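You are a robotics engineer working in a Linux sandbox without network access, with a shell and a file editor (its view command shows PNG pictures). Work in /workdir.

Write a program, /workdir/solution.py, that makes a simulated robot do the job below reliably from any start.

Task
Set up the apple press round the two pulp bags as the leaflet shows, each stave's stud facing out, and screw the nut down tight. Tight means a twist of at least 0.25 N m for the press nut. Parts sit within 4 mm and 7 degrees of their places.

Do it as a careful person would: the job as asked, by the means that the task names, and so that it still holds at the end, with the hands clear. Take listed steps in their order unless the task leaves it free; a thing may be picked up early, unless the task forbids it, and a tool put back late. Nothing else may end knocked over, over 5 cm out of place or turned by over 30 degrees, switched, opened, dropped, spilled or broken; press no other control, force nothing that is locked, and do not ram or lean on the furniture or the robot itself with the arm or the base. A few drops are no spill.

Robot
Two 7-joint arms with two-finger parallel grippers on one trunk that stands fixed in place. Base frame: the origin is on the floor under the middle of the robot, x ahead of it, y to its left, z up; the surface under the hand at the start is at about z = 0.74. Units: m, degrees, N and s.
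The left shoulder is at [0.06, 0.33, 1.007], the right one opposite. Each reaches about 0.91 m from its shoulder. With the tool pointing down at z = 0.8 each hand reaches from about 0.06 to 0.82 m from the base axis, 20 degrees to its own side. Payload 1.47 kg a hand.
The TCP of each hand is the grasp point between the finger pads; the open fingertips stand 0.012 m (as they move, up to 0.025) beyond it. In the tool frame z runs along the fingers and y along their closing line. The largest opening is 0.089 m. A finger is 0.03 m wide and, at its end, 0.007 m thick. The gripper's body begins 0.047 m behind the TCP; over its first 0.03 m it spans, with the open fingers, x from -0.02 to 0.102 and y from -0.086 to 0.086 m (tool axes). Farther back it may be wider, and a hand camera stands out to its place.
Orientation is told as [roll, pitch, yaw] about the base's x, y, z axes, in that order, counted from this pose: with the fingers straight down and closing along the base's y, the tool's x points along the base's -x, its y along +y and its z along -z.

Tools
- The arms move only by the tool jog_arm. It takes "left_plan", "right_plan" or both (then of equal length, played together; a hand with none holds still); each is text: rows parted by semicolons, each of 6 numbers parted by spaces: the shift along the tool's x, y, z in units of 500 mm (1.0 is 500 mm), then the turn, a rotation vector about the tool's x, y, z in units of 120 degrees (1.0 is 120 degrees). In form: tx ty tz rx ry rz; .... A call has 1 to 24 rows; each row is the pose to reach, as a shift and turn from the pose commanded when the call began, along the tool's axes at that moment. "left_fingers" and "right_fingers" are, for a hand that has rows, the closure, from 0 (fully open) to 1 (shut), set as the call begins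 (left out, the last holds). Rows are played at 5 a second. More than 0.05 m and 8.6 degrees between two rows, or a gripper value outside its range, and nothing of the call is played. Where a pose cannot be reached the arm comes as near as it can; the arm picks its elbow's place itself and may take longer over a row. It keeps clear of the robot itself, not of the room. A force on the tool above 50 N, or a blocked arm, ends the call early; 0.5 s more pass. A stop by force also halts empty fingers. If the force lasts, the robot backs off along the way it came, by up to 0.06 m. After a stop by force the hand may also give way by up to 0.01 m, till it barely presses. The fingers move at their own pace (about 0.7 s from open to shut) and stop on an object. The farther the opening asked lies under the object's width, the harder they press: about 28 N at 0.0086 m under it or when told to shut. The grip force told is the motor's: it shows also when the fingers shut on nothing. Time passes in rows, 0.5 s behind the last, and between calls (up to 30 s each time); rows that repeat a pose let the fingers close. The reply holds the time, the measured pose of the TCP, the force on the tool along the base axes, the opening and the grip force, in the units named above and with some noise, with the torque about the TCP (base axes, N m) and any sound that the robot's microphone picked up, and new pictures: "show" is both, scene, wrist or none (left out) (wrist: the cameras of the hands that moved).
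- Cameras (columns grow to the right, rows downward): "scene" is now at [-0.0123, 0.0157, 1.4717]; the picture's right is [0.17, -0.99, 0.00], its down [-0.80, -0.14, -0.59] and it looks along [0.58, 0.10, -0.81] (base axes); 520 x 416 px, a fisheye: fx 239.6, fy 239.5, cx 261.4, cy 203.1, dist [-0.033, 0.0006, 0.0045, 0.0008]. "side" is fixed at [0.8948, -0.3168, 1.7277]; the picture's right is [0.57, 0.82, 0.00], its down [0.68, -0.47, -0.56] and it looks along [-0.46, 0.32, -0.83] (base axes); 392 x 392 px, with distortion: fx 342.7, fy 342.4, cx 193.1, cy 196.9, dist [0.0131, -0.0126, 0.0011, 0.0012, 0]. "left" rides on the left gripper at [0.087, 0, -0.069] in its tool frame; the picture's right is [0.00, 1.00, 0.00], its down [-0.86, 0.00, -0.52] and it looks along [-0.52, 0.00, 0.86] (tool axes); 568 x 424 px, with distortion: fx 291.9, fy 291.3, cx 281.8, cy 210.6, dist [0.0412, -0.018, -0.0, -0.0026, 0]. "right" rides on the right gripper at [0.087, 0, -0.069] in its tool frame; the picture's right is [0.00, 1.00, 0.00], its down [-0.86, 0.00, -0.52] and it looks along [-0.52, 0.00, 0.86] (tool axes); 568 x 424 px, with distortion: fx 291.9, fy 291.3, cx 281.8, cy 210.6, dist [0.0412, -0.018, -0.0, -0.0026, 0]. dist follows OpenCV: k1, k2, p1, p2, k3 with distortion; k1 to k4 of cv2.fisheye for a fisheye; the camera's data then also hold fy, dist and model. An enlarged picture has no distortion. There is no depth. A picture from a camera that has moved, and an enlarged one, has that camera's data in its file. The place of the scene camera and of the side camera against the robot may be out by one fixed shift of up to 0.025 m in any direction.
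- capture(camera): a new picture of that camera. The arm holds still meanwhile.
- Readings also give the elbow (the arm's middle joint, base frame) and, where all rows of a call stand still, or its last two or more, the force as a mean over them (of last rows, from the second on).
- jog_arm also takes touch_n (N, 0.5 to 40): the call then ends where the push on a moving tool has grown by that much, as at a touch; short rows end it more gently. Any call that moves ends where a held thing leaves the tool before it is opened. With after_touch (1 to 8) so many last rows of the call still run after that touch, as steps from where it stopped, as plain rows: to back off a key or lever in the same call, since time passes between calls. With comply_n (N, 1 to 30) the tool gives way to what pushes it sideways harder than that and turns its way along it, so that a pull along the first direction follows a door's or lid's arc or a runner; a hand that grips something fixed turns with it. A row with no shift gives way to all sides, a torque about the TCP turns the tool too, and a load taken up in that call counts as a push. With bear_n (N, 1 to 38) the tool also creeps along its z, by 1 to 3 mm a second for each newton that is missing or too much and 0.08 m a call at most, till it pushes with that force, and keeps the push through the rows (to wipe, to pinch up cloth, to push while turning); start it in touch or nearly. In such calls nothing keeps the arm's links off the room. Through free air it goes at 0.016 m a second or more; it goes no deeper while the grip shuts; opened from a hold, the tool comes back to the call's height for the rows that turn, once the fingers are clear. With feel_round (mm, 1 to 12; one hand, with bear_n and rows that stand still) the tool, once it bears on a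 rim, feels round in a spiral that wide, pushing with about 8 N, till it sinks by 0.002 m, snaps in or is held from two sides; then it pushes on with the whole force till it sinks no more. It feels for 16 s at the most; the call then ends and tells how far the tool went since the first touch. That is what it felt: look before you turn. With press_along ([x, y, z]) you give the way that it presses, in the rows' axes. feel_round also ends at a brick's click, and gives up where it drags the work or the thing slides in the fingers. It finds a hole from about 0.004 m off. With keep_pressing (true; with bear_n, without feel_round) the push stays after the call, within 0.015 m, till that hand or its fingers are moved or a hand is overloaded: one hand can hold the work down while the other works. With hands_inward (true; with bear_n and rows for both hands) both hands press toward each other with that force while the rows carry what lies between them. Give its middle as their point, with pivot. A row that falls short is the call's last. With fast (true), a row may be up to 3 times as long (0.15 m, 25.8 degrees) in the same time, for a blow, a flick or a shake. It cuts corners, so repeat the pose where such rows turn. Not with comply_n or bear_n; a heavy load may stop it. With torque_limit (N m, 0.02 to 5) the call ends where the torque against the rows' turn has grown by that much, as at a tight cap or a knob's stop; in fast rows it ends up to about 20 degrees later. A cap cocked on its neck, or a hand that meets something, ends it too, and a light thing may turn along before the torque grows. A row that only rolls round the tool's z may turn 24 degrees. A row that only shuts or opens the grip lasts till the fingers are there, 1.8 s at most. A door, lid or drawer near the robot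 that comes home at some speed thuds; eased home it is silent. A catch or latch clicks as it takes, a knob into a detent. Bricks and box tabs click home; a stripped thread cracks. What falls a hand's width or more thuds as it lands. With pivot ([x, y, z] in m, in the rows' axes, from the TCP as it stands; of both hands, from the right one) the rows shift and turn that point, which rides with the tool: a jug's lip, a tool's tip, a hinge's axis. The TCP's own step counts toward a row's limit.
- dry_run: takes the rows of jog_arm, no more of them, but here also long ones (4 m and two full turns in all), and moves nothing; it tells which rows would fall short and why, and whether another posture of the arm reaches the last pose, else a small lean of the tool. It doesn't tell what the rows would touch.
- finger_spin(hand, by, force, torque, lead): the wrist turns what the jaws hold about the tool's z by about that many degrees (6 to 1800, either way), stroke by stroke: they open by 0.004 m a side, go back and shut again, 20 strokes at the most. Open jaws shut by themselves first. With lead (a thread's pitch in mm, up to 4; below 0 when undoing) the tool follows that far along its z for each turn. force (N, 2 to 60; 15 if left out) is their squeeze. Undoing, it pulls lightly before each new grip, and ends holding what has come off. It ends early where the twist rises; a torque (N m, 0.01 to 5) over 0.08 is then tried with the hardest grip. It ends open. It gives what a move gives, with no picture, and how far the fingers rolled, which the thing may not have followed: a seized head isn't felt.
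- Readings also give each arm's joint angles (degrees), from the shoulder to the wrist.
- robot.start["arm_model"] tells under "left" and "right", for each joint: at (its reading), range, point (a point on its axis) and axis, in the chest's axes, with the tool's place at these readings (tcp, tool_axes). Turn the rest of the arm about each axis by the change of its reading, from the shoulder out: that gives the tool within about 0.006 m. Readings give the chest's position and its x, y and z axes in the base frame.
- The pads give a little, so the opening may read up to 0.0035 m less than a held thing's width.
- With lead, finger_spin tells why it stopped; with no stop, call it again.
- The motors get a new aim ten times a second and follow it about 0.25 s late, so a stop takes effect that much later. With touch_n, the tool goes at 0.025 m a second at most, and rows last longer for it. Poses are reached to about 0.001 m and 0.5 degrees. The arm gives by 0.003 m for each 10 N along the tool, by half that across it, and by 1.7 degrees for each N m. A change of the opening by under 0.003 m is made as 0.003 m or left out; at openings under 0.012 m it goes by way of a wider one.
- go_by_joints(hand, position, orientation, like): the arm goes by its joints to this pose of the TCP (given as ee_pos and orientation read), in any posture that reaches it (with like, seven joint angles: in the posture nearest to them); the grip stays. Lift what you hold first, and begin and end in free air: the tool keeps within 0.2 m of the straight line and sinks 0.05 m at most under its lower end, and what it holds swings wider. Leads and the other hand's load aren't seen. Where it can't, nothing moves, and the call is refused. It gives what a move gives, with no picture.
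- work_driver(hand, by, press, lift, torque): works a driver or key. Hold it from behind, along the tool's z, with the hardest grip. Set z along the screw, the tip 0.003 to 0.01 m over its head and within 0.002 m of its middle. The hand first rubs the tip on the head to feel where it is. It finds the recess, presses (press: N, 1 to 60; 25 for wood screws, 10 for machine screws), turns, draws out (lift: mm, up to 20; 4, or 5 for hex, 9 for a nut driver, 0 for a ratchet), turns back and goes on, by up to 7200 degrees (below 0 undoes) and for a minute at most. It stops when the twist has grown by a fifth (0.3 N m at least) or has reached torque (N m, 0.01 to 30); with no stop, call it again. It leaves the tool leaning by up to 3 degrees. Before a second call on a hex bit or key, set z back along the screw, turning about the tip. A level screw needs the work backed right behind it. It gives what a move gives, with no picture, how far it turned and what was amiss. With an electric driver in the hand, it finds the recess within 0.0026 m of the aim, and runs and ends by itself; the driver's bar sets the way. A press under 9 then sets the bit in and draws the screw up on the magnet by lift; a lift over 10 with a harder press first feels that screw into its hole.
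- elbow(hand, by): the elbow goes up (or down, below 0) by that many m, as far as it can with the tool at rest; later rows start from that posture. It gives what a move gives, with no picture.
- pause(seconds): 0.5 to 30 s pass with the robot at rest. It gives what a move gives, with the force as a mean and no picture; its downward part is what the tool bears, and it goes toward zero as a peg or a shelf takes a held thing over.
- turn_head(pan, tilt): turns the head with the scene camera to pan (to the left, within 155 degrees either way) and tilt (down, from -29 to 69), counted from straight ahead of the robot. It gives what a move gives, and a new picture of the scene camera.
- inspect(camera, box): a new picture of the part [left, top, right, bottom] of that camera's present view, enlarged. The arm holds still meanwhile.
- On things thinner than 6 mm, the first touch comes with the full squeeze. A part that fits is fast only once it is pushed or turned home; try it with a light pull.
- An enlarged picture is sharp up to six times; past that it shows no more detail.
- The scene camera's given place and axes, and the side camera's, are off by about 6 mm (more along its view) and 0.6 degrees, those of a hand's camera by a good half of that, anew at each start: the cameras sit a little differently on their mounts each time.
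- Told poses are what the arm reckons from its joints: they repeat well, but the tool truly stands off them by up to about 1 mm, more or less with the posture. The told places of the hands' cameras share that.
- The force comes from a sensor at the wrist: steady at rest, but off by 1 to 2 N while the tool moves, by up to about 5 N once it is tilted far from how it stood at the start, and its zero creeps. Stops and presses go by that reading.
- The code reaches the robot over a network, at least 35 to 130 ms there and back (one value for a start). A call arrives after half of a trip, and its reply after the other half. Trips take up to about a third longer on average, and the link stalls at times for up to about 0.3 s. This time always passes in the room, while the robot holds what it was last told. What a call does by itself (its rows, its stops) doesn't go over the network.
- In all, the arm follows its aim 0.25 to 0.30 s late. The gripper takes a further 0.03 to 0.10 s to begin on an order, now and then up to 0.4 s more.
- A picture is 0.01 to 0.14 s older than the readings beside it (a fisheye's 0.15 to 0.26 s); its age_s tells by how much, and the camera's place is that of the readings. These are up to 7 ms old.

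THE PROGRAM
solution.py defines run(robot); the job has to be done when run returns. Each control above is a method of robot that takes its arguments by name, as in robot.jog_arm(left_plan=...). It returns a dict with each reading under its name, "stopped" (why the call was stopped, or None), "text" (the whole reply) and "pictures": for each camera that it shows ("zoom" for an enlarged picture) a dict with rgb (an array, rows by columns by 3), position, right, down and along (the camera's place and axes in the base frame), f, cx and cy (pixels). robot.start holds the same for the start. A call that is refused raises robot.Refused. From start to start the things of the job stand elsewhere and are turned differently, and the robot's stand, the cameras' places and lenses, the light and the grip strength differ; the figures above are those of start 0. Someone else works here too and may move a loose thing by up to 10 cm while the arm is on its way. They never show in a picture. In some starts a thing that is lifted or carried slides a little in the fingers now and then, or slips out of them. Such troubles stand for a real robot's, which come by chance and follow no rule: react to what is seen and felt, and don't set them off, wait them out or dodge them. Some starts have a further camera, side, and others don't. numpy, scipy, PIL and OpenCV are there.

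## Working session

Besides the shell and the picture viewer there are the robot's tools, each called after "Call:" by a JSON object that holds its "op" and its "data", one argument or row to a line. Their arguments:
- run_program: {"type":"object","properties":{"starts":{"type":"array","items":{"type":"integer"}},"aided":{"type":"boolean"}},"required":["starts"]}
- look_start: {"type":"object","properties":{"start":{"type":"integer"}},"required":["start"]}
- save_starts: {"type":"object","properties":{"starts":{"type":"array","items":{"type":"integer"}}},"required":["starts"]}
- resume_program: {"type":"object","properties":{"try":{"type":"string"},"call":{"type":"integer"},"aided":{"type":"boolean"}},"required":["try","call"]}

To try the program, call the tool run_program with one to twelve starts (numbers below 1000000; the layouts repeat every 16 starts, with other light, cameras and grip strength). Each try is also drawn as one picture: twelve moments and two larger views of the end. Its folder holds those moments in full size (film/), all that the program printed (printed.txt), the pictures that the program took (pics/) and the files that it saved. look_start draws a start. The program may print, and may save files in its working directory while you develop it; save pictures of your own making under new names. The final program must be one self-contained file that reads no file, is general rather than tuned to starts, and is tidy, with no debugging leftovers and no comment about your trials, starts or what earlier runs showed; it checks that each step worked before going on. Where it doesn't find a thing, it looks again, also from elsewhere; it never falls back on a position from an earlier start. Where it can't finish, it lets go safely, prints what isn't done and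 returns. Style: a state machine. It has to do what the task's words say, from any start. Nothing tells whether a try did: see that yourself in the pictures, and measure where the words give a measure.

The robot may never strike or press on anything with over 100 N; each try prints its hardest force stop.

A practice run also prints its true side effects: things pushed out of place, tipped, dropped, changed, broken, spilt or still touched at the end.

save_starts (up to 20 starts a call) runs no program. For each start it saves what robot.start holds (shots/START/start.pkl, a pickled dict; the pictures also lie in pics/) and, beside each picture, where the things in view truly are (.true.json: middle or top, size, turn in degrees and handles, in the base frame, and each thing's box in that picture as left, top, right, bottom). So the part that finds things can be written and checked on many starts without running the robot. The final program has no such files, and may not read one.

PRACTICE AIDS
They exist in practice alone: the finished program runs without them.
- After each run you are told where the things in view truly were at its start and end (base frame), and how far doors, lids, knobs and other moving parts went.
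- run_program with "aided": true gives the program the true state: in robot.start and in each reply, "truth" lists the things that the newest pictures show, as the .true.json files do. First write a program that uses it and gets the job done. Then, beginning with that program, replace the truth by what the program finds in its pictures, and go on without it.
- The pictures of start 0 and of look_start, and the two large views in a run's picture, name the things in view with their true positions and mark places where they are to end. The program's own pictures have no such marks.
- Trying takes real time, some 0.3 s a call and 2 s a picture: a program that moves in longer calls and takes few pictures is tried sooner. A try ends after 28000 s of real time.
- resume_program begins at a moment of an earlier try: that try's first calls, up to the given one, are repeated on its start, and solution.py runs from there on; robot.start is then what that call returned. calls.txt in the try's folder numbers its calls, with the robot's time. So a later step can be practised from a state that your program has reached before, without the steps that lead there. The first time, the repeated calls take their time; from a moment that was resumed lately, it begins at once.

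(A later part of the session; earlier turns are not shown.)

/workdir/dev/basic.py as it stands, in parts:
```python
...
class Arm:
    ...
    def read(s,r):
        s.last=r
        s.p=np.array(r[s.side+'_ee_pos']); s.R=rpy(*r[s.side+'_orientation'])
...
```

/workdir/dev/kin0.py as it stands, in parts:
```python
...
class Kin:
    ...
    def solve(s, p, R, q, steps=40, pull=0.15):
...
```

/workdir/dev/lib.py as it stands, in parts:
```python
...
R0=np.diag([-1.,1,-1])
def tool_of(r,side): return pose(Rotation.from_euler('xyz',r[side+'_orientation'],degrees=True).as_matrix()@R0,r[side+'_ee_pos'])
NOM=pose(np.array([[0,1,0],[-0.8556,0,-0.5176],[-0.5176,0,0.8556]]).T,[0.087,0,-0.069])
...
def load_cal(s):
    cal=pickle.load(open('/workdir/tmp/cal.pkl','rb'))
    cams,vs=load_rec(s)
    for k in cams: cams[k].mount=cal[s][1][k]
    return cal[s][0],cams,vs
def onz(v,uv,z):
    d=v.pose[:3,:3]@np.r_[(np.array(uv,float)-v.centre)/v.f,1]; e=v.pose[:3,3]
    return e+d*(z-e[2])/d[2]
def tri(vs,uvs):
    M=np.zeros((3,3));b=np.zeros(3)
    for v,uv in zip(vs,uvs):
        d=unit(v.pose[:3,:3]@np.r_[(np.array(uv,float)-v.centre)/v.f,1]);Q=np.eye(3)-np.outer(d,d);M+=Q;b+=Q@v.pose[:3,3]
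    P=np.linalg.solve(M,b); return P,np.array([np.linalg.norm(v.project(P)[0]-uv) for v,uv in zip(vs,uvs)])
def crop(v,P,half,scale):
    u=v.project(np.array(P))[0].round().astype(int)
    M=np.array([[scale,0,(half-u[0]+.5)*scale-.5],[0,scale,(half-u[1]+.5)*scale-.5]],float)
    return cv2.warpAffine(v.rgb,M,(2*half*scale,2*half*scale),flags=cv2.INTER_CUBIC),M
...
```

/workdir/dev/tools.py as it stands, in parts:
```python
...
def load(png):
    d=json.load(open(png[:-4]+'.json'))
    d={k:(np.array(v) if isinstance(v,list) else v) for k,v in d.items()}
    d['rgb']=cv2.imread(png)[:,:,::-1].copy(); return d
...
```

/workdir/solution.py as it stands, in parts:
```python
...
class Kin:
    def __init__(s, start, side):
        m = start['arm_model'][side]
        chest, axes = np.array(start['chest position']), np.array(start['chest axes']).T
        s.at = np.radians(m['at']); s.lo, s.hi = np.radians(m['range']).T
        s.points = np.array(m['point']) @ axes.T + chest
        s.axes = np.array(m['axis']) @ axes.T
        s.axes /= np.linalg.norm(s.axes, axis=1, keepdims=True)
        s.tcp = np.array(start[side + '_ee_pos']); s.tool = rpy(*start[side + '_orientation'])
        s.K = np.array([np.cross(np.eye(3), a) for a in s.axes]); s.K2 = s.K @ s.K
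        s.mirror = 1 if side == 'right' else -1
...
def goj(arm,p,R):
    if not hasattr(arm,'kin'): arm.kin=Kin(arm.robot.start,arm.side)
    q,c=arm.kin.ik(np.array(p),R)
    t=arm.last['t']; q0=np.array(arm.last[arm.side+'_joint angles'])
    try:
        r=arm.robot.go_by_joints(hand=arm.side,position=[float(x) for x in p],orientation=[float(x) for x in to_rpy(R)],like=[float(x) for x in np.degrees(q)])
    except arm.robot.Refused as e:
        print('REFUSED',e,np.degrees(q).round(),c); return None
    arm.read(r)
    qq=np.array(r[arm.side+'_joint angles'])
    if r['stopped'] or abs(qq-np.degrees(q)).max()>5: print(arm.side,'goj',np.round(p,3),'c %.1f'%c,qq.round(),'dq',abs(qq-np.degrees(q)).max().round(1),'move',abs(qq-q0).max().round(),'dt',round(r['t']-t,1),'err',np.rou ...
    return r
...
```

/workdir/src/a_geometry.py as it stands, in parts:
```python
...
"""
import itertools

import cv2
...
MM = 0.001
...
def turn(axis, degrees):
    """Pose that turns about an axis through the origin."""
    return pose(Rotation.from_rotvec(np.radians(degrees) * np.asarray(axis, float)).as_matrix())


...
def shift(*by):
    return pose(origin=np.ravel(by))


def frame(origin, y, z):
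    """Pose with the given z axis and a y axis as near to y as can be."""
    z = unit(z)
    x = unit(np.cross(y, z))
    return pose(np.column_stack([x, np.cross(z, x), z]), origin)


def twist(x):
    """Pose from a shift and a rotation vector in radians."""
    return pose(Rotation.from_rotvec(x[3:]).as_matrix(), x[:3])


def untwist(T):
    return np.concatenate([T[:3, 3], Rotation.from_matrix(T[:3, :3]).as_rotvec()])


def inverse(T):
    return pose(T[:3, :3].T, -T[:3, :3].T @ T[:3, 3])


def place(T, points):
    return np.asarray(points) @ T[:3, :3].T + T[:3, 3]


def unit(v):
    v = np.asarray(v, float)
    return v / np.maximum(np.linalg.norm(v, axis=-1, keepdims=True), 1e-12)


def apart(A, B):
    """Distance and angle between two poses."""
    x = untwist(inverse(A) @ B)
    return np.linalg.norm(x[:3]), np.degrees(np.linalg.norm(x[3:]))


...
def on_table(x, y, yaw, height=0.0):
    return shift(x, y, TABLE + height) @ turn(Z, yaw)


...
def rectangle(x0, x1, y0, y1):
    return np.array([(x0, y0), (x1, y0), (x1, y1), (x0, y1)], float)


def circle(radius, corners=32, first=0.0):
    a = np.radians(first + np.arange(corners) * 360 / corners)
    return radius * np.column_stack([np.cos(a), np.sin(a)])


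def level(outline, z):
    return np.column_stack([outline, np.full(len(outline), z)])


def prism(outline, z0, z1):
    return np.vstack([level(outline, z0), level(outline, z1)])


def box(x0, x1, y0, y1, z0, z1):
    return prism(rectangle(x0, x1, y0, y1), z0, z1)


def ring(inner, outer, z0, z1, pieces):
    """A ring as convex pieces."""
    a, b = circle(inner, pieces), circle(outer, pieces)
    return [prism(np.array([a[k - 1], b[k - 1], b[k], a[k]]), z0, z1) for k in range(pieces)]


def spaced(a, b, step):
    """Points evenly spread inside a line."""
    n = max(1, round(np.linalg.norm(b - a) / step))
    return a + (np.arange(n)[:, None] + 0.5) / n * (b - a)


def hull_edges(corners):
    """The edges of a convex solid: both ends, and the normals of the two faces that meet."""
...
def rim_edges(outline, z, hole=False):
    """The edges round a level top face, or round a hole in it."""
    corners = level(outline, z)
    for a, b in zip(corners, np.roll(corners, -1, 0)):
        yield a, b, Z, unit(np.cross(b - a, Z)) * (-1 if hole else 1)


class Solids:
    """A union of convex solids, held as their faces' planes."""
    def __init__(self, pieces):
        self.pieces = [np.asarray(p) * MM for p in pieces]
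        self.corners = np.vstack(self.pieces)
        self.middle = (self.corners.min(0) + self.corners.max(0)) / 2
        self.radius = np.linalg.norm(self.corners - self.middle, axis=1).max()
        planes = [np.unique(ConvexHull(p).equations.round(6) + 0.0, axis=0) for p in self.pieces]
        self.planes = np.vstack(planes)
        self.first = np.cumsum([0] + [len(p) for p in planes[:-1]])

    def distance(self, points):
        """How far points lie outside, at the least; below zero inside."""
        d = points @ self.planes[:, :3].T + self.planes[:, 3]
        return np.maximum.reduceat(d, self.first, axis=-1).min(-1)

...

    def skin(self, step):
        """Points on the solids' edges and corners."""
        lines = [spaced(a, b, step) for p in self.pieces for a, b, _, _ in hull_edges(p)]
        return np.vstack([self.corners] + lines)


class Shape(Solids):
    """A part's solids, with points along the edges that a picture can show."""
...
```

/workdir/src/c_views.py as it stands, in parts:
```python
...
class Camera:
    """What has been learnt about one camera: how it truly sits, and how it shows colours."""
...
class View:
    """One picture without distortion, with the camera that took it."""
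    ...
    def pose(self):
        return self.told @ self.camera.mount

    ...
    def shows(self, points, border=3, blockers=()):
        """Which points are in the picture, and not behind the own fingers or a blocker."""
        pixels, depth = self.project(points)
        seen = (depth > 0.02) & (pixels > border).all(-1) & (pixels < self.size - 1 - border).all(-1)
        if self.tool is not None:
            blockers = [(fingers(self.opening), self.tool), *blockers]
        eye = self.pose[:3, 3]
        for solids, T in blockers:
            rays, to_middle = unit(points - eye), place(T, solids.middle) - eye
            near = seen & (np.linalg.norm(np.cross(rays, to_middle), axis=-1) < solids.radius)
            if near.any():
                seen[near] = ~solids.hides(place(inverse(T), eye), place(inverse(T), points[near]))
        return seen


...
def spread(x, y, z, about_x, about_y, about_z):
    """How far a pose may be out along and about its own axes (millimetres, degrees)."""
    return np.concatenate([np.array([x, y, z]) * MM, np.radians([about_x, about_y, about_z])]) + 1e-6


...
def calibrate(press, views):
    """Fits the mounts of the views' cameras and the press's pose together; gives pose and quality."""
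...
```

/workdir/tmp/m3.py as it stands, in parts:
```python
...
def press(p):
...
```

View /workdir/tmp/a.png

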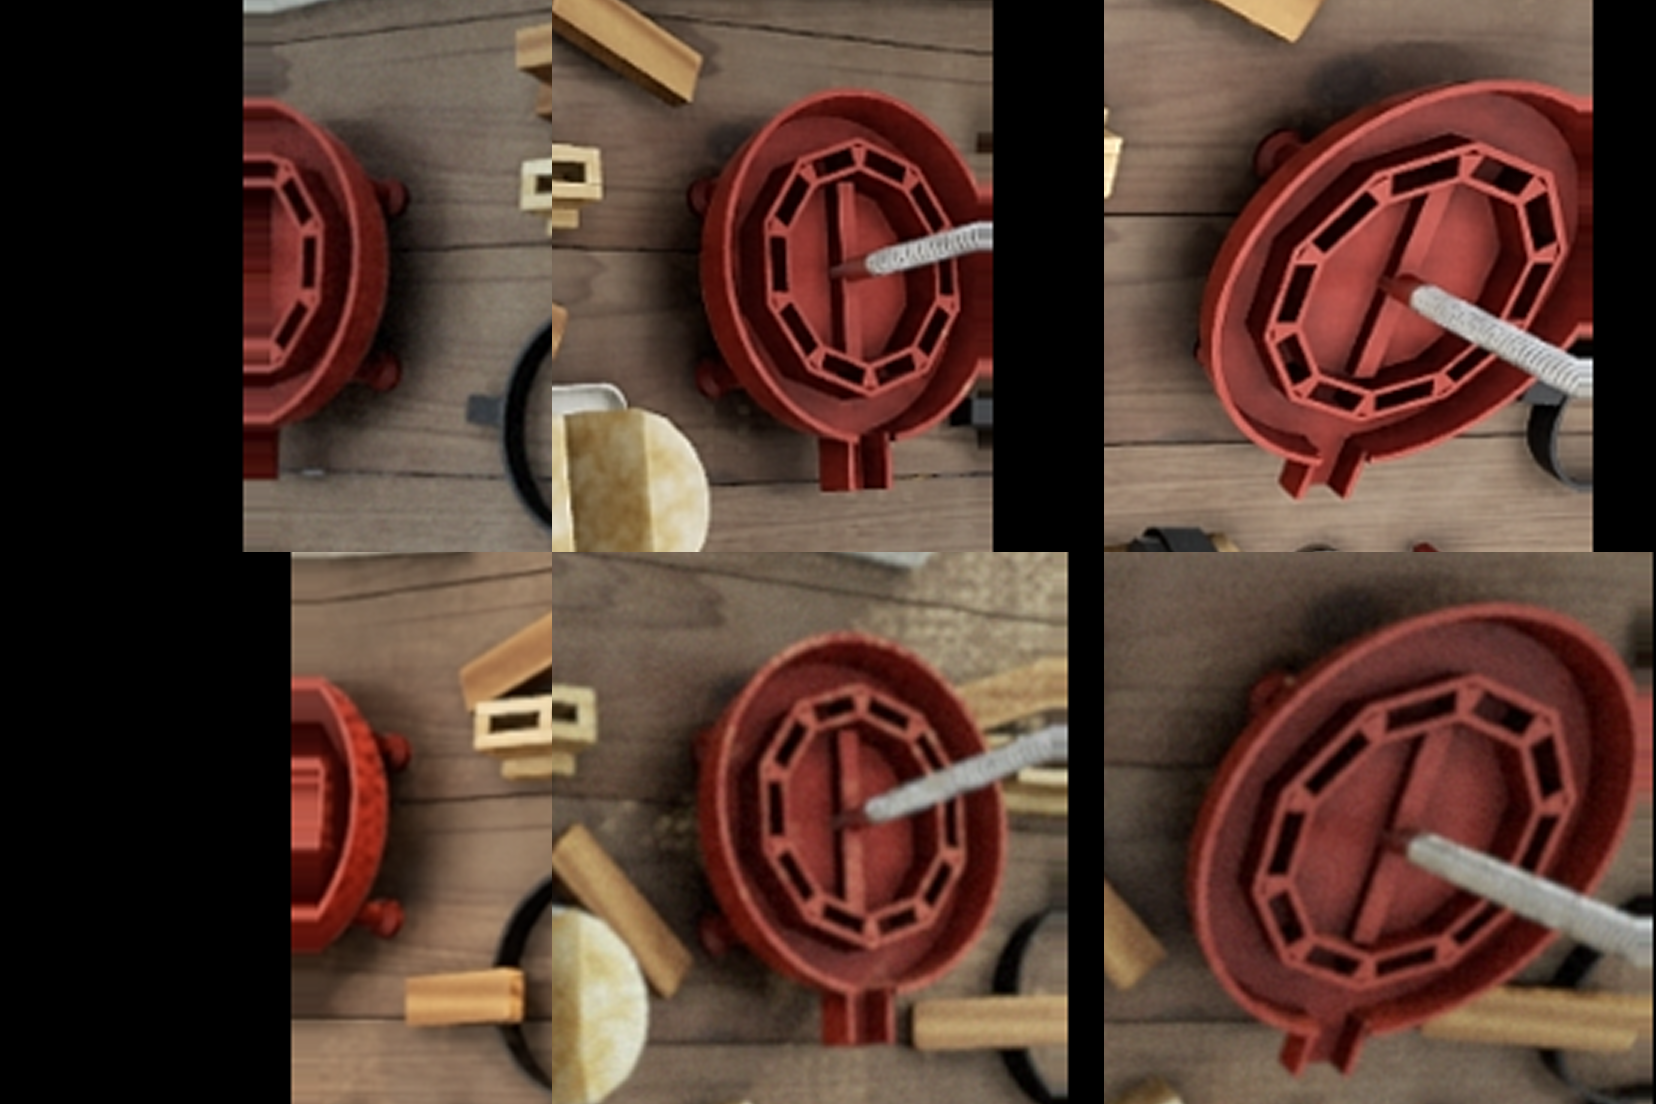

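View /workdir/tmp/b.png

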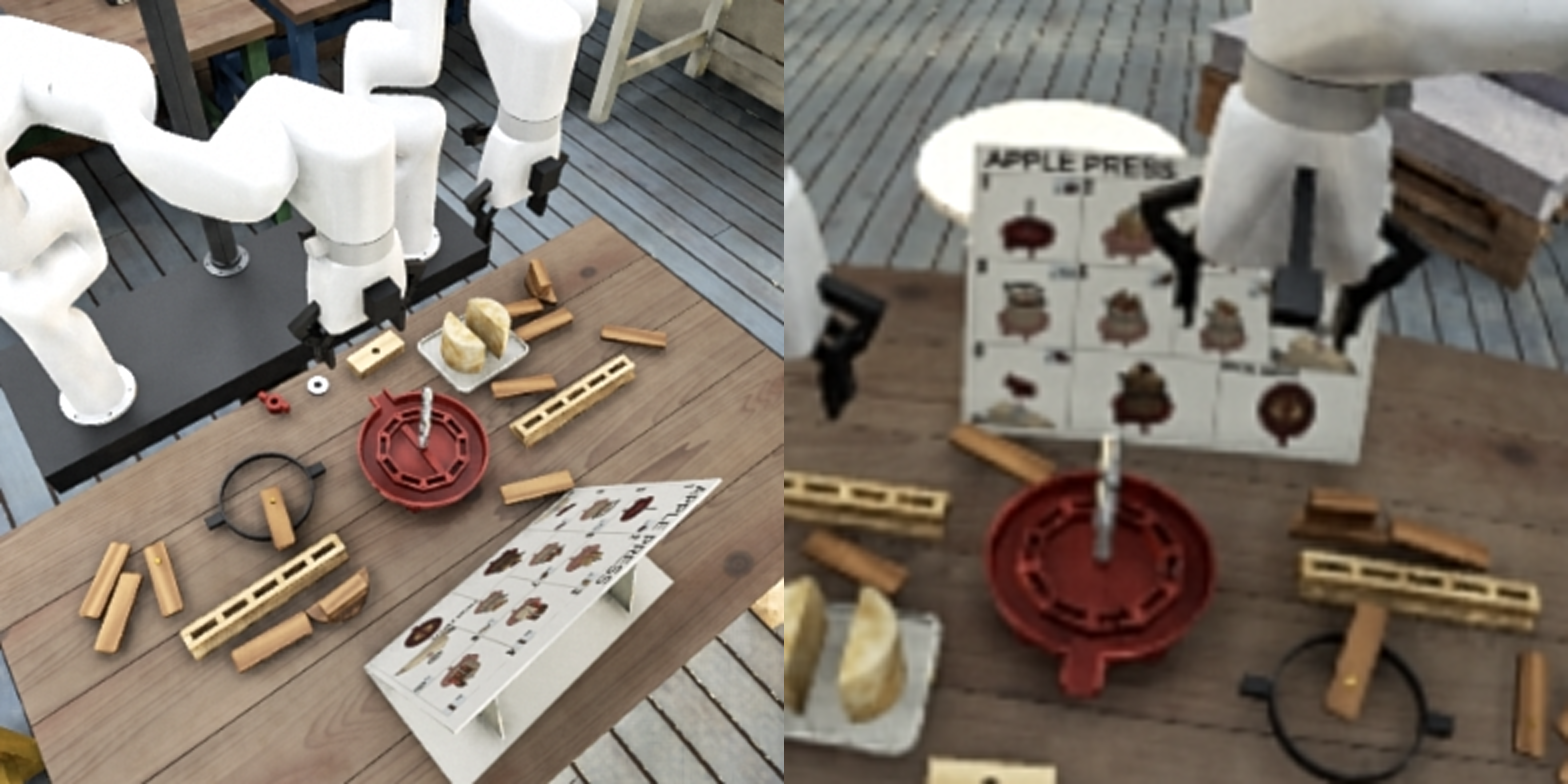

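```bash
cd /workdir; cat > tmp/t1.py <<'E'
import sys; sys.path.insert(0,'/workdir/dev')
from lib import *
st=pickle.load(open(f'/workdir/shots/0/start.pkl','rb'))
def ray(p,uv):
    x=(np.array(uv)-[p['cx'],p['cy']])/p['f']
    if p.get('model')=='fisheye':
        K=np.array([[p['f'],0,p['cx']],[0,p['fy'],p['cy']],[0,0,1]]); x=cv2.fisheye.undistortPoints(np.array([[uv]],float),K,np.array(p['dist']))[0,0]
    return unit(x[0]*p['right']+x[1]*p['down']+p['along'])
def T(a,b):
    M=np.zeros((3,3));c=np.zeros(3)
    for p,uv in ((st['pictures']['side'],np.array(a)/2-.25),(st['pictures']['scene'],(np.array(b)-[784,0])/4-.375+[200,60])):
        d=ray(p,uv);Q=np.eye(3)-np.outer(d,d);M+=Q;c+=Q@p['position']
    return np.linalg.solve(M,c)
print(T((720,479),(977,145)),T((364,667),(1360,463)),T((573,488),(963,428)), T((425,390),(1108,437)))
P,cams,vs=load_cal(16)
V=[vs[i] for i in (0,5,6)]; Ms=[crop(v,P[:3,3]+[0,0,.03],92,3)[1] for v in V]
def U(k,p): return (np.array(p)-[552*k,0]-Ms[k][:,2])/3
for k,p in ((0,(392,198)),(0,(385,372)),(1,(702,195)),(1,(714,378)),(2,(1277,155))): print(onz(V[k],U(k,p),0.745)-P[:3,3])
print(tri(V[1:],[U(1,(852,490)),U(2,(1297,497))])[0]-P[:3,3],tri(V[1:],[U(1,(891,488)),U(2,(1346,496))])[0]-P[:3,3],tri(V[1:],[U(1,(821,490)),U(2,(1282,483))])[0]-P[:3,3])
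E
python3 tmp/t1.py
```

```text
[0.8118 0.2115 1.0154] [ 0.7005 -0.2173  0.7556] [0.6633 0.2007 0.761 ] [0.4861 0.0366 0.9551]
[ 0.0562 -0.0568  0.005 ]
[-0.0554 -0.0576  0.005 ]
[0.0559 0.0629 0.005 ]
[-0.0559  0.0603  0.005 ]
[0.0567 0.0598 0.005 ]
[-0.1271  0.0131  0.0468] [-0.1269 -0.0159  0.0471] [-0.1269  0.0139  0.0317]
```

```bash
cd /workdir
cat > src/b_models.py <<'E'


def turned(points, degrees):
    """Points turned about the z axis."""
    n = points.shape[1]
    return points @ turn(Z, degrees)[:n, :n].T


def segment(flat, depth, half_chord, corners=11):
    """Outline of the piece of a disc that lies beyond x = flat."""
    radius = (half_chord ** 2 + depth ** 2) / (2 * depth)
    a = np.linspace(-1, 1, corners) * np.arcsin(half_chord / radius)
    return radius * np.column_stack([np.cos(a), np.sin(a)]) + [flat + depth - radius, 0]


def rounded(x, y, radius):
    """Outline of a rectangle with round corners."""
    quarter = circle(radius, 12)[:4] + [x - radius, y - radius]
    return np.vstack([quarter, quarter[::-1] * [-1, 1], -quarter, quarter[::-1] * [1, -1]])


def joined(*lists):
    return [item for items in lists for item in items]


def plain(*pieces, also=(), step=4.0):
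    """A shape that shows all the edges of its pieces."""
    return Shape(pieces, joined(*map(hull_edges, pieces), also), step)


# The press stands on the table with its spout towards -x. The other parts have z up as they are
# to sit on it, and the spindle as their z axis; a stave has its stud towards x and z.
SOCKET_ANGLES = 18 + 36 * np.arange(10)
SOCKET_RADIUS, SOCKET_MOUTH, PRESS_FLOOR, SPINDLE_TOP = 62 * MM, 52 * MM, 36 * MM, 208 * MM
STAVE_HALF, STUD = 56 * MM, np.array([8, 0, 26]) * MM


def press_shape():
    corner = 1 / np.cos(np.radians(18))
    edges = joined(
        *[rim_edges(turned(rectangle(56.7, 67.4, -15.3, 15.3), a), 52, hole=True) for a in SOCKET_ANGLES],
        rim_edges(circle(71.2 * corner, 10), 52), rim_edges(circle(53.3 * corner, 10), 52, hole=True),
        rim_edges(circle(102.3, 48), 54), rim_edges(circle(98.1, 48), 54, hole=True),
        list(rim_edges(rectangle(-48, 48, -6, 6), 44))[::2], rim_edges(circle(4.1, 12), 208))
    spindle = np.vstack([prism(circle(7, 12), 30, 203), level(circle(4.1, 12), 208)])
    feet = [prism(circle(12, 6) + spot, 0, 30) for spot in rectangle(-57, 57, -57, 57)]
    return Shape([spindle, prism(circle(102, 24), 29, 36), box(-127, -100, -15, 15, 30, 47), *feet,
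                  *ring(99, 102.3, 36, 54, 24), *ring(53.3 * corner, 71.2 * corner, 36, 52, 10)], edges)


def stave_shape():
    board = np.vstack([box(-5, 5, -15, 15, -53, 53), box(-3.5, 3.5, -13.5, 13.5, -56, 56)])
    stud = prism(circle(3.5, 8), 5, 11)[:, [2, 0, 1]] + [0, 0, 26]
    return Shape([board, stud], hull_edges(board), 3)


def hoop_shape():
    ears = [box(-9, 9, 73, 100, 3, 13), box(-9, 9, -100, -73, 3, 13)]
    edges = joined(rim_edges(circle(73.6, 48), 16), rim_edges(circle(69.8, 48), 16, hole=True),
                   [(a, b, -n, -m) for a, b, n, m in rim_edges(circle(73.6, 48), 0, hole=True)],
                   [(a, b, -n, -m) for a, b, n, m in rim_edges(circle(69.8, 48), 0)], *map(hull_edges, ears))
    return Shape(ring(69.8, 73.6, 0, 16, 24) + ears, edges)


def tray_shape():
    outer, inner = rounded(83, 70, 16), rounded(79, 66, 12)
    wall = [prism(np.array([inner[k - 1], outer[k - 1], outer[k], inner[k]]), 0, 13.5) for k in range(16)]
    return Shape([prism(outer, 0, 4), *wall], joined(rim_edges(outer, 13.5), rim_edges(inner, 13.5, hole=True)))


PRESS, STAVE, HOOP, TRAY = press_shape(), stave_shape(), hoop_shape(), tray_shape()
BAG = plain(np.vstack([prism(segment(11, 37, 46.5), 0, 80), level(segment(11, 39, 49.5), 40)]))
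PLATE = plain(prism(segment(9, 45, 53.2), 0, 12), box(19, 41, -34, 34, 12, 42), step=3)
BRIDGE = plain(box(-20, 20, -50, 50, 0, 24), also=rim_edges(circle(8, 16), 24, hole=True), step=3)
WASHER = plain(prism(circle(18, 32), 0, 10), also=rim_edges(circle(7.6, 16), 10, hole=True))
NUT = plain(prism(circle(15, 24), 0, 20.5), box(-5, 5, 13, 29, 5, 25), box(-5, 5, -29, -13, 5, 25),
            also=rim_edges(circle(7.4, 16), 20.5, hole=True), step=3)
RACK = plain(box(-14, 14, -125, 125, 8, 28), box(-24, 24, -125, 125, 0, 8), also=joined(
    *[rim_edges(rectangle(-5.5, 5.5, y - 19, y + 19), 28, hole=True) for y in range(-96, 97, 48)]))
LEAFLET = Shape([np.vstack([box(0, 190, -210, 210, 0, 12), box(140, 160, -210, 210, 275, 285)])],
                hull_edges(box(0, 190, -210, 210, 0, 6)))


# ---------------------------------------------------------------- the gripper, in the tool frame

FULL_OPENING = 88.9 * MM


def fingertip(opening):
    """How far the fingertips stand beyond the TCP; the fingers swing on links."""
    return np.sqrt((55 * MM) ** 2 - (opening / 2 - 9 * MM) ** 2) - 30 * MM


def finger_pieces(millimetres):
    y, tip = millimetres / 2, fingertip(millimetres * MM) / MM
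    bend = [np.interp(millimetres, (0, 17, 41, 89), at) for at in ((54, 62, 71, 87), (-39, -41, -46, -66))]
    links = np.array([(y + 14, tip - 40), bend, (50, bend[1] - 20), (12, -50), (y + 2, tip - 39)])
    one = [box(-15, 15, y, y + 6.7, tip - 39, tip), box(-9, 9, y + 6, y + 14, tip - 45, tip - 9),
           prism(links, -9, 9)[:, [2, 0, 1]]]
    return one + [piece * [1, -1, 1] for piece in one]


@functools.cache
def fingers(millimetres):
    return Solids(finger_pieces(millimetres))


@functools.cache
def gripper(millimetres):
    body = np.vstack([box(-20, 24, -52, 52, -60, -47), box(-37, 37, -45, 45, -150, -140)])
    camera = np.vstack([box(75, 110, -13, 13, -100, -65), box(30, 40, -6, 6, -128, -115)])
    return Solids(finger_pieces(millimetres) + [body, camera, box(-55, -25, -17, 17, -120, -80),
                                                prism(circle(52, 8), -290, -150)])


def whole_mm(length):
    return int(round(length / MM))


FINGERTIPS = Shape([box(0, 1, 0, 1, -200, -199)], rim_edges(circle(5), -300))
E
python3 - <<'E'
s=open('/workdir/src/a_geometry.py').read()
s=s.replace("import itertools\n","import functools\nimport itertools\n")
s=s.replace('''    def skin(self, step):
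        """Points on the solids' edges and corners."""
        lines = [spaced(a, b, step) for p in self.pieces for a, b, _, _ in hull_edges(p)]
        return np.vstack([self.corners] + lines)
''','''    @functools.cached_property
    def skin(self):
        """Points on the solids' edges and corners."""
        lines = [spaced(a, b, 5 * MM) for p in self.pieces for a, b, _, _ in hull_edges(p)]
        return np.vstack([self.corners] + lines)

    def nearest(self, points, within):
        """The least distance of any of the points, where it is under `within`."""
        near = ((points > self.low - within) & (points < self.high + within)).all(1)
        return min(within, self.distance(points[near]).min()) if near.any() else within
''')
s=s.replace('''        self.middle = (self.corners.min(0) + self.corners.max(0)) / 2
''','''        self.low, self.high = self.corners.min(0), self.corners.max(0)
        self.middle = (self.low + self.high) / 2
''')
s+='''

def gap(solids, T, others, within):
    """The room between solids at the pose T and other (solids, pose) pairs, up to `within`."""
    middle, back = place(T, solids.middle), inverse(T)
    for other, U in others:
        if np.linalg.norm(place(U, other.middle) - middle) < solids.radius + other.radius + within:
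            across = back @ U
            corners = place(across, other.corners)
            if (corners.max(0) > solids.low - within).all() and (corners.min(0) < solids.high + within).all():
                within = solids.nearest(place(across, other.skin), within)
                within = other.nearest(place(inverse(across), solids.skin), within)
    return within
'''
open('/workdir/src/a_geometry.py','w').write(s)
s=open('/workdir/src/c_views.py').read()
s=s.replace("fingers(self.opening)","fingers(whole_mm(self.opening))")
open('/workdir/src/c_views.py','w').write(s)
E
cat > tmp/t1.py <<'E'
import sys; sys.path.insert(0,'/workdir/dev')
import time; t=time.time()
from lib import *
print(time.time()-t)
for n in 'PRESS STAVE HOOP TRAY BAG PLATE BRIDGE WASHER NUT RACK LEAFLET'.split():
    s=globals()[n]; print(n,len(s.planes),len(s.points),len(s.skin))
g=gripper(36); print(len(g.planes),len(g.skin))
t=time.time()
for i in range(100): d=gap(g,shift(.062,0,.74+.15)@turn(X,180)@turn(Z,90)@turn(Y,-22),[(PRESS,on_table(0,0,0))],.02)
print(d,(time.time()-t)/100)
for w in (12,16,22):
  for tilt in (-30,-25,-20,-15,0,15,20,25,30):
    T=shift(.062,0,.74+.036+.056+.036)@turn(X,180)@turn(Z,90)@turn(Y,tilt)@shift(0,0,-fingertip(.01))
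    print(w,tilt,round(gap(gripper(w),T,[(PRESS,on_table(0,0,0))],.03)*1000,1),end='; ')
  print()
E
python3 tmp/t1.py
```

```text
0.367948055267334
PRESS 294 778 3000
STAVE 24 244 204
HOOP 156 488 1064
TRAY 114 292 1140
BAG 43 356 337
PLATE 19 374 250
BRIDGE 6 232 140
WASHER 34 144 192
NUT 38 352 280
RACK 12 730 504
LEAFLET 8 620 844
80 1451
-0.0006485609591825635 0.001381385326385498
12 -30 10.3; 12 -25 7.6; 12 -20 4.2; 12 -15 1.8; 12 0 -3.5; 12 15 1.8; 12 20 3.4; 12 25 5.1; 12 30 9.0; 
16 -30 10.3; 16 -25 7.6; 16 -20 4.2; 16 -15 1.4; 16 0 -4.7; 16 15 1.4; 16 20 3.4; 16 25 5.1; 16 30 9.0; 
22 -30 10.3; 22 -25 7.6; 22 -20 4.2; 22 -15 1.3; 22 0 -5.6; 22 15 1.3; 22 20 3.4; 22 25 5.1; 22 30 9.0; 
```

```bash
cd /workdir; cat > src/e_arms.py <<'E'


# ---------------------------------------------------------------- the arms

DOWN = pose(np.diag([-1.0, 1.0, -1.0]))
EYE = frame((0.087, 0, -0.069), (-0.8556, 0, -0.5176), (-0.5176, 0, 0.8556))


class Setback(Exception):
    """A step did not work out."""


class Chain:
    """An arm's kinematics, worked out for many postures at once (radians)."""

    STIFFNESS = np.array([0.1, 0.1, 1, 0, 0.3, 0, 0.05])

    def __init__(self, start, side):
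        model = start['arm_model'][side]
        chest = pose(np.transpose(start['chest axes']), start['chest position'])
        self.tool = chest @ pose(np.transpose(model['tool_axes']), model['tcp'])
        self.at, (self.low, self.high) = np.radians(model['at']), np.radians(model['range']).T
        self.points = np.vstack([place(chest, model['point']), self.tool[:3, 3]])
        self.axes = unit(np.array(model['axis']) @ chest[:3, :3].T)
        self.crosses = np.array([np.cross(np.eye(3), axis) for axis in self.axes])

    def forward(self, q):
        """The tool's poses, and a point on each joint's axis with that axis."""
        angle = (q - self.at)[..., None, None]
        turns = np.eye(3) + np.sin(angle) * self.crosses + (1 - np.cos(angle)) * (self.crosses @ self.crosses)
        tools = np.tile(shift(self.points[0]), (len(q), 1, 1))
        points, axes = np.empty((2, len(q), 7, 3))
        R, p = tools[:, :3, :3], tools[:, :3, 3]
        for j in range(7):
            points[:, j], axes[:, j] = p, R @ self.axes[j]
            R = R @ turns[:, j]
            p = p + R @ (self.points[j + 1] - self.points[j])
        tools[:, :3, :3], tools[:, :3, 3] = R @ self.tool[:3, :3], p
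        return tools, points, axes

    def crowding(self, q):
        """How far each joint is inside the margin at its range's ends, with its sign."""
        return np.maximum(0, q - self.high + 0.45) - np.maximum(0, self.low + 0.45 - q)

    def strain(self, q):
        return (self.STIFFNESS * q ** 2 + 20 * self.crowding(q) ** 2).sum(-1)

    def solve(self, goals, q, steps=30):
        """Easy postures near q that reach the goals, and whether they do."""
        for step in range(steps):
            tools, points, axes = self.forward(q)
            spin = Rotation.from_matrix(goals[:, :3, :3] @ tools[:, :3, :3].transpose(0, 2, 1)).as_rotvec()
            miss = np.hstack([goals[:, :3, 3] - tools[:, :3, 3], 0.3 * spin])
            rates = np.concatenate([np.cross(axes, tools[:, None, :3, 3] - points), 0.3 * axes], 2)
            late = step >= steps - 6
            ease = (0 if late else -0.3) * (self.STIFFNESS * q + 5 * self.crowding(q))
            square = rates.transpose(0, 2, 1) @ rates + (1e-5 if late else 1e-3) * np.eye(6)
            wanted = miss - np.einsum('nj,njk->nk', ease, rates)
            change = ease + (rates @ np.linalg.solve(square, wanted[..., None]))[..., 0]
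            q = q + change / np.maximum(1, abs(change).max(1, keepdims=True) / 0.4)
            q = np.clip(q, self.low + 0.05, self.high - 0.05)
        span = np.linalg.norm(points[:, 5] - points[:, 1], axis=1)
        return q, (np.linalg.norm(miss, axis=1) < MM) & (span < 0.635)

    def postures(self, goals, near):
        """For each goal the best posture and its cost, which is infinite where it is out of reach."""
        goals = np.array(goals).reshape(-1, 4, 4)
        wrist = goals[:, :3, 3] - 0.2 * goals[:, :3, 2] - self.points[0]
        seeds = np.tile([[0, 0, 0, 1.7, 0, 1.4, roll] for roll in (-2.0, 0, 2.0)] + [near], (len(goals), 1, 1))
        seeds[:, :3, 0] = self.axes[0, 2] * np.arctan2(wrist[:, 1:2], wrist[:, :1])
        q, reached = self.solve(np.repeat(goals, 4, 0), seeds.reshape(-1, 7))
        cost = np.where(reached, self.strain(q) + 0.15 * abs(q - near).max(1), np.inf).reshape(-1, 4)
        return q.reshape(-1, 4, 7)[np.arange(len(goals)), cost.argmin(1)], cost.min(1)

    def bones(self, q):
        """Points along the middle of the arm from the shoulder to the wrist."""
        points = self.forward(q)[1][:, [1, 3, 4, 6]]
        share = np.linspace(0, 1, 6)[:, None, None, None]
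        return np.concatenate(points[:, :-1] * (1 - share) + points[:, 1:] * share, axis=1)


def line(start, goal, step=0.04, angle=7.5):
    """Poses in even steps on the straight way to the goal."""
    x = untwist(inverse(start) @ goal)
    count = int(max(np.linalg.norm(x[:3]) / step, np.degrees(np.linalg.norm(x[3:])) / angle)) + 1
    return [start @ twist(x * k / count) for k in range(1, count + 1)]


def paced(poses, step=0.045, angle=8.0):
    """Rows along a path that start and end gently."""
    lengths = [max(d / step, a / angle) for d, a in map(apart, poses, poses[1:])]
    marks = np.concatenate([[0], np.cumsum(lengths)])
    rows, done, pace = [], 0.0, 0.0
    while done < marks[-1] - 1e-9:
        pace = min(1.0, pace + 0.4, max(0.08, 0.6 * (marks[-1] - done)))
        done = min(done + pace, marks[-1])
        k = min(np.searchsorted(marks, done) - 1, len(lengths) - 1)
        rows.append(poses[k] @ twist(untwist(inverse(poses[k]) @ poses[k + 1]) * (done - marks[k]) / lengths[k]))
    return rows + [poses[-1]]


def raised(T, by):
    return shift(0, 0, by) @ T


def eye_pose(eye, target, yaw, above=6):
    """Tool pose whose camera, turned by yaw, sees the target a little above the picture's middle."""
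    along = unit(np.subtract(target, eye))
    camera = frame(eye, np.cross(along, turn(Z, yaw)[:3, 1]), along) @ turn(X, -above)
    return camera @ inverse(EYE)


class Arm:
    """One arm with its gripper and camera. It plans its ways round what the bench knows of."""

    def __init__(self, robot, side, bench):
        self.robot, self.side, self.bench = robot, side, bench
        self.sign = 1 if side == 'left' else -1
        self.chain, self.camera = Chain(robot.start, side), Camera()
        self.other = self.held = None
        self.hold = np.eye(4)
        self.home = eye_pose((0.36, self.sign * 0.50, 1.16), (0.43, self.sign * 0.45, TABLE), 180)
        self.read(robot.start)

    def read(self, reply):
        def reading(name):
            return np.array(reply[f'{self.side}_{name}'], float)
        axes = Rotation.from_euler('xyz', reading('orientation'), degrees=True).as_matrix()
        self.tool = pose(axes, reading('ee_pos')) @ DOWN
        self.joints = np.radians(reading('joint angles'))
        self.opening, self.squeeze = float(reading('opening')), float(reading('gripper_force'))
        self.force, self.moment = reading('contact_force'), reading('moment')
        if self.held:
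            self.held.pose = self.tool @ self.hold

    def call(self, control, **arguments):
        try:
            reply = getattr(self.robot, control)(**arguments)
        except self.robot.Refused as refusal:
            raise Setback(f'{control} was refused: {refusal}') from refusal
        self.read(reply)
        self.other.read(reply)
        return reply

    def play(self, rows, opening=None, **options):
        """Plays poses as rows; tells why they were stopped, if they were."""
        if opening is not None:
            options[f'{self.side}_fingers'] = float(np.clip(1 - opening / FULL_OPENING, 0, 1))
        base = self.tool
        for first in range(0, len(rows), 24):
            steps = [untwist(inverse(base) @ row) / np.repeat([0.5, np.radians(120)], 3)
                     for row in rows[first:first + 24]]
            options[f'{self.side}_plan'] = ';'.join(' '.join(f'{v:.6f}' for v in step) for step in steps)
            stopped = self.call('jog_arm', **options)['stopped']
            if stopped:
                return stopped
            base = rows[first + len(steps) - 1]
        return None

    def move(self, *goals, speed=0.2, **options):
        """Moves on straight lines through the goals, in free air."""
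        stopped = self.play(paced([self.tool, *goals], speed / 5), **options)
        if stopped or apart(self.tool, goals[-1])[0] > 6 * MM:
            raise Setback(f'the {self.side} arm did not get there ({stopped})')

    def settle(self, goal):
        """Takes out what a move has left of the way to its goal."""
        for _ in range(3):
            distance, angle = apart(self.tool, goal)
            if distance < 0.25 * MM and angle < 0.2:
                break
            self.move(goal, speed=0.1)

    def feel(self, goal, force, step=5 * MM, **options):
        """Moves slowly towards the goal; tells whether it touched something on the way."""
        return bool(self.play(line(self.tool, goal, step, 2), touch_n=force, **options))

    def fingers(self, opening):
        self.play([self.tool], opening)

    def picture(self, target=None, radius=None):
        """A picture of everything in sight, or an enlarged one of a ball round the target."""
        if target is None:
            taken = self.robot.capture(camera=self.side)['pictures'][self.side]
        else:
            whole = self.robot.start['pictures'][self.side]
            size = np.array(whole['rgb'].shape[1::-1])
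            x = place(inverse(self.tool @ EYE), target)
            middle = x[:2] / x[2] * whole['f'] + [whole['cx'], whole['cy']]
            half = np.clip(radius / x[2] * whole['f'] / size[1], 1 / 12, 1 / 2) * size
            middle = np.clip(middle, half, size - half)
            window = np.concatenate([middle - half, middle + half]).round().astype(int).tolist()
            taken = self.robot.inspect(camera=self.side, box=window)['pictures']['zoom']
        return View(taken, self.camera, self.tool, self.opening)

    def bodies(self):
        return [(gripper(whole_mm(self.opening)), self.tool)]

    def room(self, tool, within, opening=None, spare=(), laden=True):
        """The least room round the gripper and its load at a pose, up to `within`."""
        things = self.bench.bodies(*spare, self.held) + self.other.bodies()
        moving = [(gripper(whole_mm(self.opening if opening is None else opening)), tool)]
        if self.held and laden:
            moving.append((self.held.shape, tool @ self.hold))
        for solids, T in moving:
            within = gap(solids, T, things, min(within, place(T, solids.corners)[:, 2].min() - TABLE))
        return within

    def arm_is_free(self, postures):
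        """Whether the links keep off the other arm and the leaflet in these postures."""
        bones = self.chain.bones(postures).reshape(-1, 3)
        others = self.other.chain.bones(self.other.joints[None])[0]
        if np.linalg.norm(bones[:, None] - others, axis=2).min() < 0.15:
            return False
        return all(solids.nearest(place(inverse(T), bones), 0.08) >= 0.08 for solids, T in self.bench.bodies())

    def route(self, goal, posture, opening):
        """The lowest clear way to the goal: up, across while the wrist turns, and down."""
        start, margin = self.tool, 0.025
        ends = [(T[:3, 3], self.room(T, margin, opening)) for T in (start, goal)]
        if ends[1][1] < MM:
            return None
        lowest = min(start[2, 3], goal[2, 3])
        for height in np.arange(lowest, 1.2, 0.04):
            up, over = (raised(T, max(0, height - T[2, 3])) for T in (start, goal))
            count = int(max(apart(up, over)[0] / 0.03, abs(posture - self.joints).max() / 0.1)) + 2
            across = self.chain.forward(np.linspace(self.joints, posture, count))[0]
            across[:, :3, 3] = np.linspace(up[:3, 3], over[:3, 3], count)
            rise, fall = line(start, up, 0.03), line(over, goal, 0.03)
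            path = [*rise, *across[1:-1], over, *fall]
            needs = [min(margin, *(room - MM + 0.2 * np.linalg.norm(T[:3, 3] - at) for at, room in ends))
                     for T in path]
            if all(self.room(T, margin, opening) >= need for T, need in zip(path, needs)):
                seeds = np.vstack([[self.joints] * len(rise), np.linspace(self.joints, posture, count)[1:],
                                   [posture] * len(fall)])
                postures, reached = self.chain.solve(np.array(path), seeds, 12)
                if reached[len(rise):].all() and self.arm_is_free(postures):
                    return [start, *path]
        return None

    def travel(self, goals, opening=None):
        """Goes to the easiest of the goals that it can get to, and returns its index."""
        postures, costs = self.chain.postures(goals, self.joints)
        for k in np.argsort(costs)[:min(6, np.isfinite(costs).sum())]:
            path = self.route(goals[k], postures[k], opening)
            if path:
                stopped = self.play(paced(path), opening)
                print(self.side, 'travel', goals[k][:3, 3].round(3), 'cost %.2f' % costs[k], 'drift', np.degrees(self.joints - postures[k]).round(), 'err %.4f %.2f' % apart(self.tool, goals[k]), stopped)  # DEV
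                if stopped or apart(self.tool, goals[k])[0] > 0.01:
                    raise Setback(f'the {self.side} arm did not get there ({stopped})')
                return k
        raise Setback(f'the {self.side} arm has no clear way')
E
cat > dev/build.py <<'E'
"""build.py [extra.py]: joins src parts (and an experiment) into solution.py; 'final' strips DEV lines"""
import sys,glob,re
final='final' in sys.argv
extra=[a for a in sys.argv[1:] if a.endswith('.py')]
parts=sorted(glob.glob('/workdir/src/[a-y]_*.py'))+(extra or ['/workdir/src/z_run.py'])
s=''.join(open(f).read() for f in parts)
if final: s=''.join(l for l in s.splitlines(True) if not l.rstrip().endswith('# DEV'))
compile(s,'solution.py','exec')
open('/workdir/solution.py','w').write(s); print(len(s.splitlines()),'lines')
E
mkdir -p exp; cat > exp/e1.py <<'E'

import pickle,time
np.set_printoptions(precision=4,suppress=True,linewidth=200)
class Part:
    def __init__(s,name,shape,T): s.name,s.shape,s.pose=name,shape,T
class Bench:
    def __init__(s): s.parts=[]
    def bodies(s,*spare): return [(p.shape,p.pose) for p in s.parts if p not in spare]
def show(tag,*a): print(tag,*[np.round(x,4) if isinstance(x,(np.ndarray,float)) else x for x in a])
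def mm(T): x=untwist(T); return np.r_[x[:3]*1000,np.degrees(x[3:])].round(2)
def setup(robot):
    b=Bench(); L=Arm(robot,'left',b); R=Arm(robot,'right',b); L.other,R.other=R,L
    press=Part('press',PRESS,on_table(.485,.05,0)); b.parts+=[press,Part('leaflet',LEAFLET,on_table(.675,-.005,5)),Part('rack',RACK,on_table(.54,.33,0))]
    return b,L,R,press
def run(robot):
    b,L,R,press=setup(robot)
    t0=time.time()
    for a in (R,L): a.travel([a.home])
    vs=[]; C=press.pose[:3,3]+[0,0,.05]
    for a in (R,L):
        sg=a.sign
        for yaw,off in ((180,(-0.03,0.10,0.33)),(180-sg*110,(0.02,0.06,0.36)),(180+sg*40,(-0.16,-0.04,0.31))):
            a.travel([eye_pose(C+np.array(off)*[1,sg,1],C,yaw,12)]); vs.append(a.picture(C,.105))
            show('eye',mm(inverse(a.tool@EYE)@vs[-1].told))
        a.travel([a.home])
    f=Fit(PRESS,press.pose,vs,spread(10,10,.1,.01,.01,10),(10,6,4,2),play=4)
    press.pose,q=calibrate(f.pose,vs); show('press',press.pose[:3,3],q,mm(L.camera.mount),mm(R.camera.mount),time.time()-t0)
    # stave at (0.437,-0.445), right arm
    th=[t for t in robot.start['truth'] if t['name']=='stave']
    for t in th: print(t)
    pickle.dump((press.pose,L.camera.mount,R.camera.mount),open('cal.pkl','wb'))
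E
python3 dev/build.py exp/e1.py; cat > tmp/t1.py <<'E'
import sys; sys.path.insert(0,'/workdir/dev')
from lib import *
st=pickle.load(open(f'/workdir/shots/0/start.pkl','rb'))
print(mm if 0 else '',untwist(inverse(NOM)@EYE))
for side in ('left','right'):
    c=Chain(st,side); q=np.radians(st[side+'_joint angles'])
    print(untwist(inverse(c.forward(q[None])[0][0])@tool_of(st,side)))
    t=time.time(); print(c.postures([eye_pose((.36,.5*(1 if side=='left' else -1),1.16),(.43,.45*(1 if side=='left' else -1),.74),180)],q),time.time()-t, c.bones(q[None]).shape)
print(eye_pose((.36,.5,1.16),(.43,.45,.74),180))
E
python3 tmp/t1.py
```

```text
793 lines
 [0. 0. 0. 0. 0. 0.]
[ 0.0003 -0.0003 -0.0002  0.0013 -0.0011  0.0009]
(array([[-0.6149, -0.9407, -0.189 ,  2.6845,  0.3886,  1.04  , -0.8786]]), array([0.5249])) 0.006583213806152344 (1, 18, 3)
[ 0.0004 -0.0002  0.0001  0.0003 -0.001   0.0004]
(array([[-0.6154, -0.9407, -0.1891,  2.6851,  0.3888,  1.04  , -0.8794]]), array([0.4896])) 0.006254434585571289 (1, 18, 3)
[[ 0.8233 -0.0192  0.5673  0.3275]
 [ 0.0496 -0.9932 -0.1056  0.4884]
 [ 0.5655  0.115  -0.8167  1.0545]
 [ 0.      0.      0.      1.    ]]
```

Call:
{"op": "run_program", "data": {
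  "starts": [0],
  "aided": true
}}

```text
start 0: the program ran to its end; ended at 56 s after 20 calls; force stops 0; side effects: none; picture: runs/008_start0/film.png
truly, at the start (base frame, m): pulp bag middle [0.353, 0.3, 0.784], turned 92.0 degrees; half plate middle [0.303, 0.46, 0.761], turned -116.0 degrees; pulp bag middle [0.356, 0.218, 0.784], turned -88.0 degrees; half plate middle [0.607, -0.177, 0.761], turned 3.0 degrees; stave middle [0.501, 0.514, 0.746], turned 130.0 degrees; stave middle [0.471, 0.278, 0.746], turned -21.0 degrees; stave middle [0.389, 0.399, 0.746], turned 171.0 degrees; stave middle [0.332, 0.376, 0.75], turned -13.0 degrees; stave middle [0.629, 0.168, 0.746], turned 159.0 degrees; stave middle [0.597, -0.288, 0.746], turned 174.0 degrees; stave middle [0.437, -0.445, 0.746], turned 49.0 degrees; stave middle [0.382, -0.443, 0.746], turned 45.0 degrees; stave middle [0.442, -0.191, 0.759], turned 76.0 degrees; stave middle [0.426, -0.374, 0.748], turned 80.0 degrees; press hoop middle [0.397, -0.186, 0.748], turned 85.0 degrees; bridge block middle [0.269, 0.107, 0.752], turned -85.0 degrees
truly, at the end (base frame, m): pulp bag middle [0.353, 0.3, 0.784], turned 92.0 degrees; half plate middle [0.303, 0.46, 0.761], turned -116.0 degrees; pulp bag middle [0.356, 0.218, 0.784], turned -88.0 degrees; half plate middle [0.607, -0.177, 0.761], turned 3.0 degrees; stave middle [0.501, 0.514, 0.746], turned 130.0 degrees; stave middle [0.471, 0.278, 0.746], turned -21.0 degrees; stave middle [0.389, 0.399, 0.746], turned 171.0 degrees; stave middle [0.332, 0.376, 0.75], turned -13.0 degrees; stave middle [0.629, 0.168, 0.746], turned 159.0 degrees; stave middle [0.597, -0.288, 0.746], turned 174.0 degrees; stave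 middle [0.437, -0.445, 0.746], turned 49.0 degrees; stave middle [0.382, -0.443, 0.746], turned 45.0 degrees; stave middle [0.442, -0.191, 0.759], turned 76.0 degrees; stave middle [0.426, -0.374, 0.748], turned 80.0 degrees; press hoop middle [0.397, -0.186, 0.748], turned 85.0 degrees; bridge block middle [0.269, 0.107, 0.752], turned -85.0 degrees
 0.29 None
eye [-0.29 -0.37  0.88  0.13 -0.02  0.17]
right travel [ 0.52  -0.05   1.047] cost 0.53 drift [-24.   2.  27.  -0.  -5.  -2.   4.] err 0.0009 0.38 None
eye [ 0.33 -0.31  0.76  0.03  0.03  0.15]
right travel [0.327 0.114 0.992] cost 1.24 drift [-20.   1.  23.  -0.  -5.   3.   3.] err 0.0014 0.24 None
eye [-0.89  1.23  0.78  0.15  0.05  0.11]
right travel [ 0.328 -0.488  1.054] cost 0.72 drift [ 51. -30. -27.  -3. -57.  14.  49.] err 0.0027 0.26 None
left travel [0.404 0.123 1.025] cost 0.26 drift [-34.  -7.  29.  -2.  32.   9. -24.] err 0.0014 0.37 None
eye [-0.65 -0.41 -0.04  0.11  0.03  0.21]
left travel [0.52  0.15  1.047] cost 0.55 drift [-5.  0.  5. -0. -0. -0.  0.] err 0.0010 0.12 None
eye [-0.49  1.08  0.31  0.07 -0.1   0.16]
left travel [ 0.327 -0.014  0.992] cost 1.26 drift [-28.  -2.  27.   1.   2.  -2.  -2.] err 0.0012 0.41 None
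eye [ 0.1  -0.36  0.15  0.04  0.07  0.15]
left travel [0.328 0.488 1.054] cost 0.71 drift [ 51. -31. -27.  -2. -57.  15.  49.] err 0.0022 0.38 None
press [0.486  0.0507 0.7399] 0.9649 [-0.11 -3.86  6.14 -0.2   0.09  0.21] [-0.61  1.5  -3.08 -0.22  0.1  -0.22] 46.9565
{'name': 'stave', 'centre': [0.501, 0.514, 0.746], 'size': [0.03, 0.016, 0.112], 'yaw': 130.0, 'tilt': 85, 'foot_top_z': [0.734, 0.759]}
{'name': 'stave', 'centre': [0.471, 0.278, 0.746], 'size': [0.03, 0.016, 0.112], 'yaw': -21.0, 'tilt': 85, 'foot_top_z': [0.734, 0.759]}
{'name': 'stave', 'centre': [0.389, 0.399, 0.746], 'size': [0.03, 0.016, 0.112], 'yaw': 171.0, 'tilt': 85, 'foot_top_z': [0.734, 0.759]}
{'name': 'stave', 'centre': [0.332, 0.376, 0.75], 'size': [0.03, 0.016, 0.112], 'yaw': -13.0, 'tilt': 82, 'foot_top_z': [0.734, 0.767]}
{'name': 'stave', 'centre': [0.629, 0.168, 0.746], 'size': [0.03, 0.016, 0.112], 'yaw': 159.0, 'tilt': 85, 'foot_top_z': [0.734, 0.759]}
{'name': 'stave', 'centre': [0.597, -0.288, 0.746], 'size': [0.03, 0.016, 0.112], 'yaw': 174.0, 'tilt': 85, 'foot_top_z': [0.734, 0.759]}
{'name': 'stave', 'centre': [0.437, -0.445, 0.746], 'size': [0.03, 0.016, 0.112], 'yaw': 49.0, 'tilt': 85, 'foot_top_z': [0.734, 0.759]}
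{'name': 'stave', 'centre': [0.382, -0.443, 0.746], 'size': [0.03, 0.016, 0.112], 'yaw': 45.0, 'tilt': 85, 'foot_top_z': [0.734, 0.759]}
{'name': 'stave', 'centre': [0.442, -0.191, 0.759], 'size': [0.03, 0.016, 0.112], 'yaw': 76.0, 'tilt': 102, 'foot_top_z': [0.739, 0.779]}
{'name': 'stave', 'centre': [0.426, -0.374, 0.748], 'size': [0.03, 0.016, 0.112], 'yaw': 80.0, 'tilt': 90, 'foot_top_z': [0.74, 0.756]}
```

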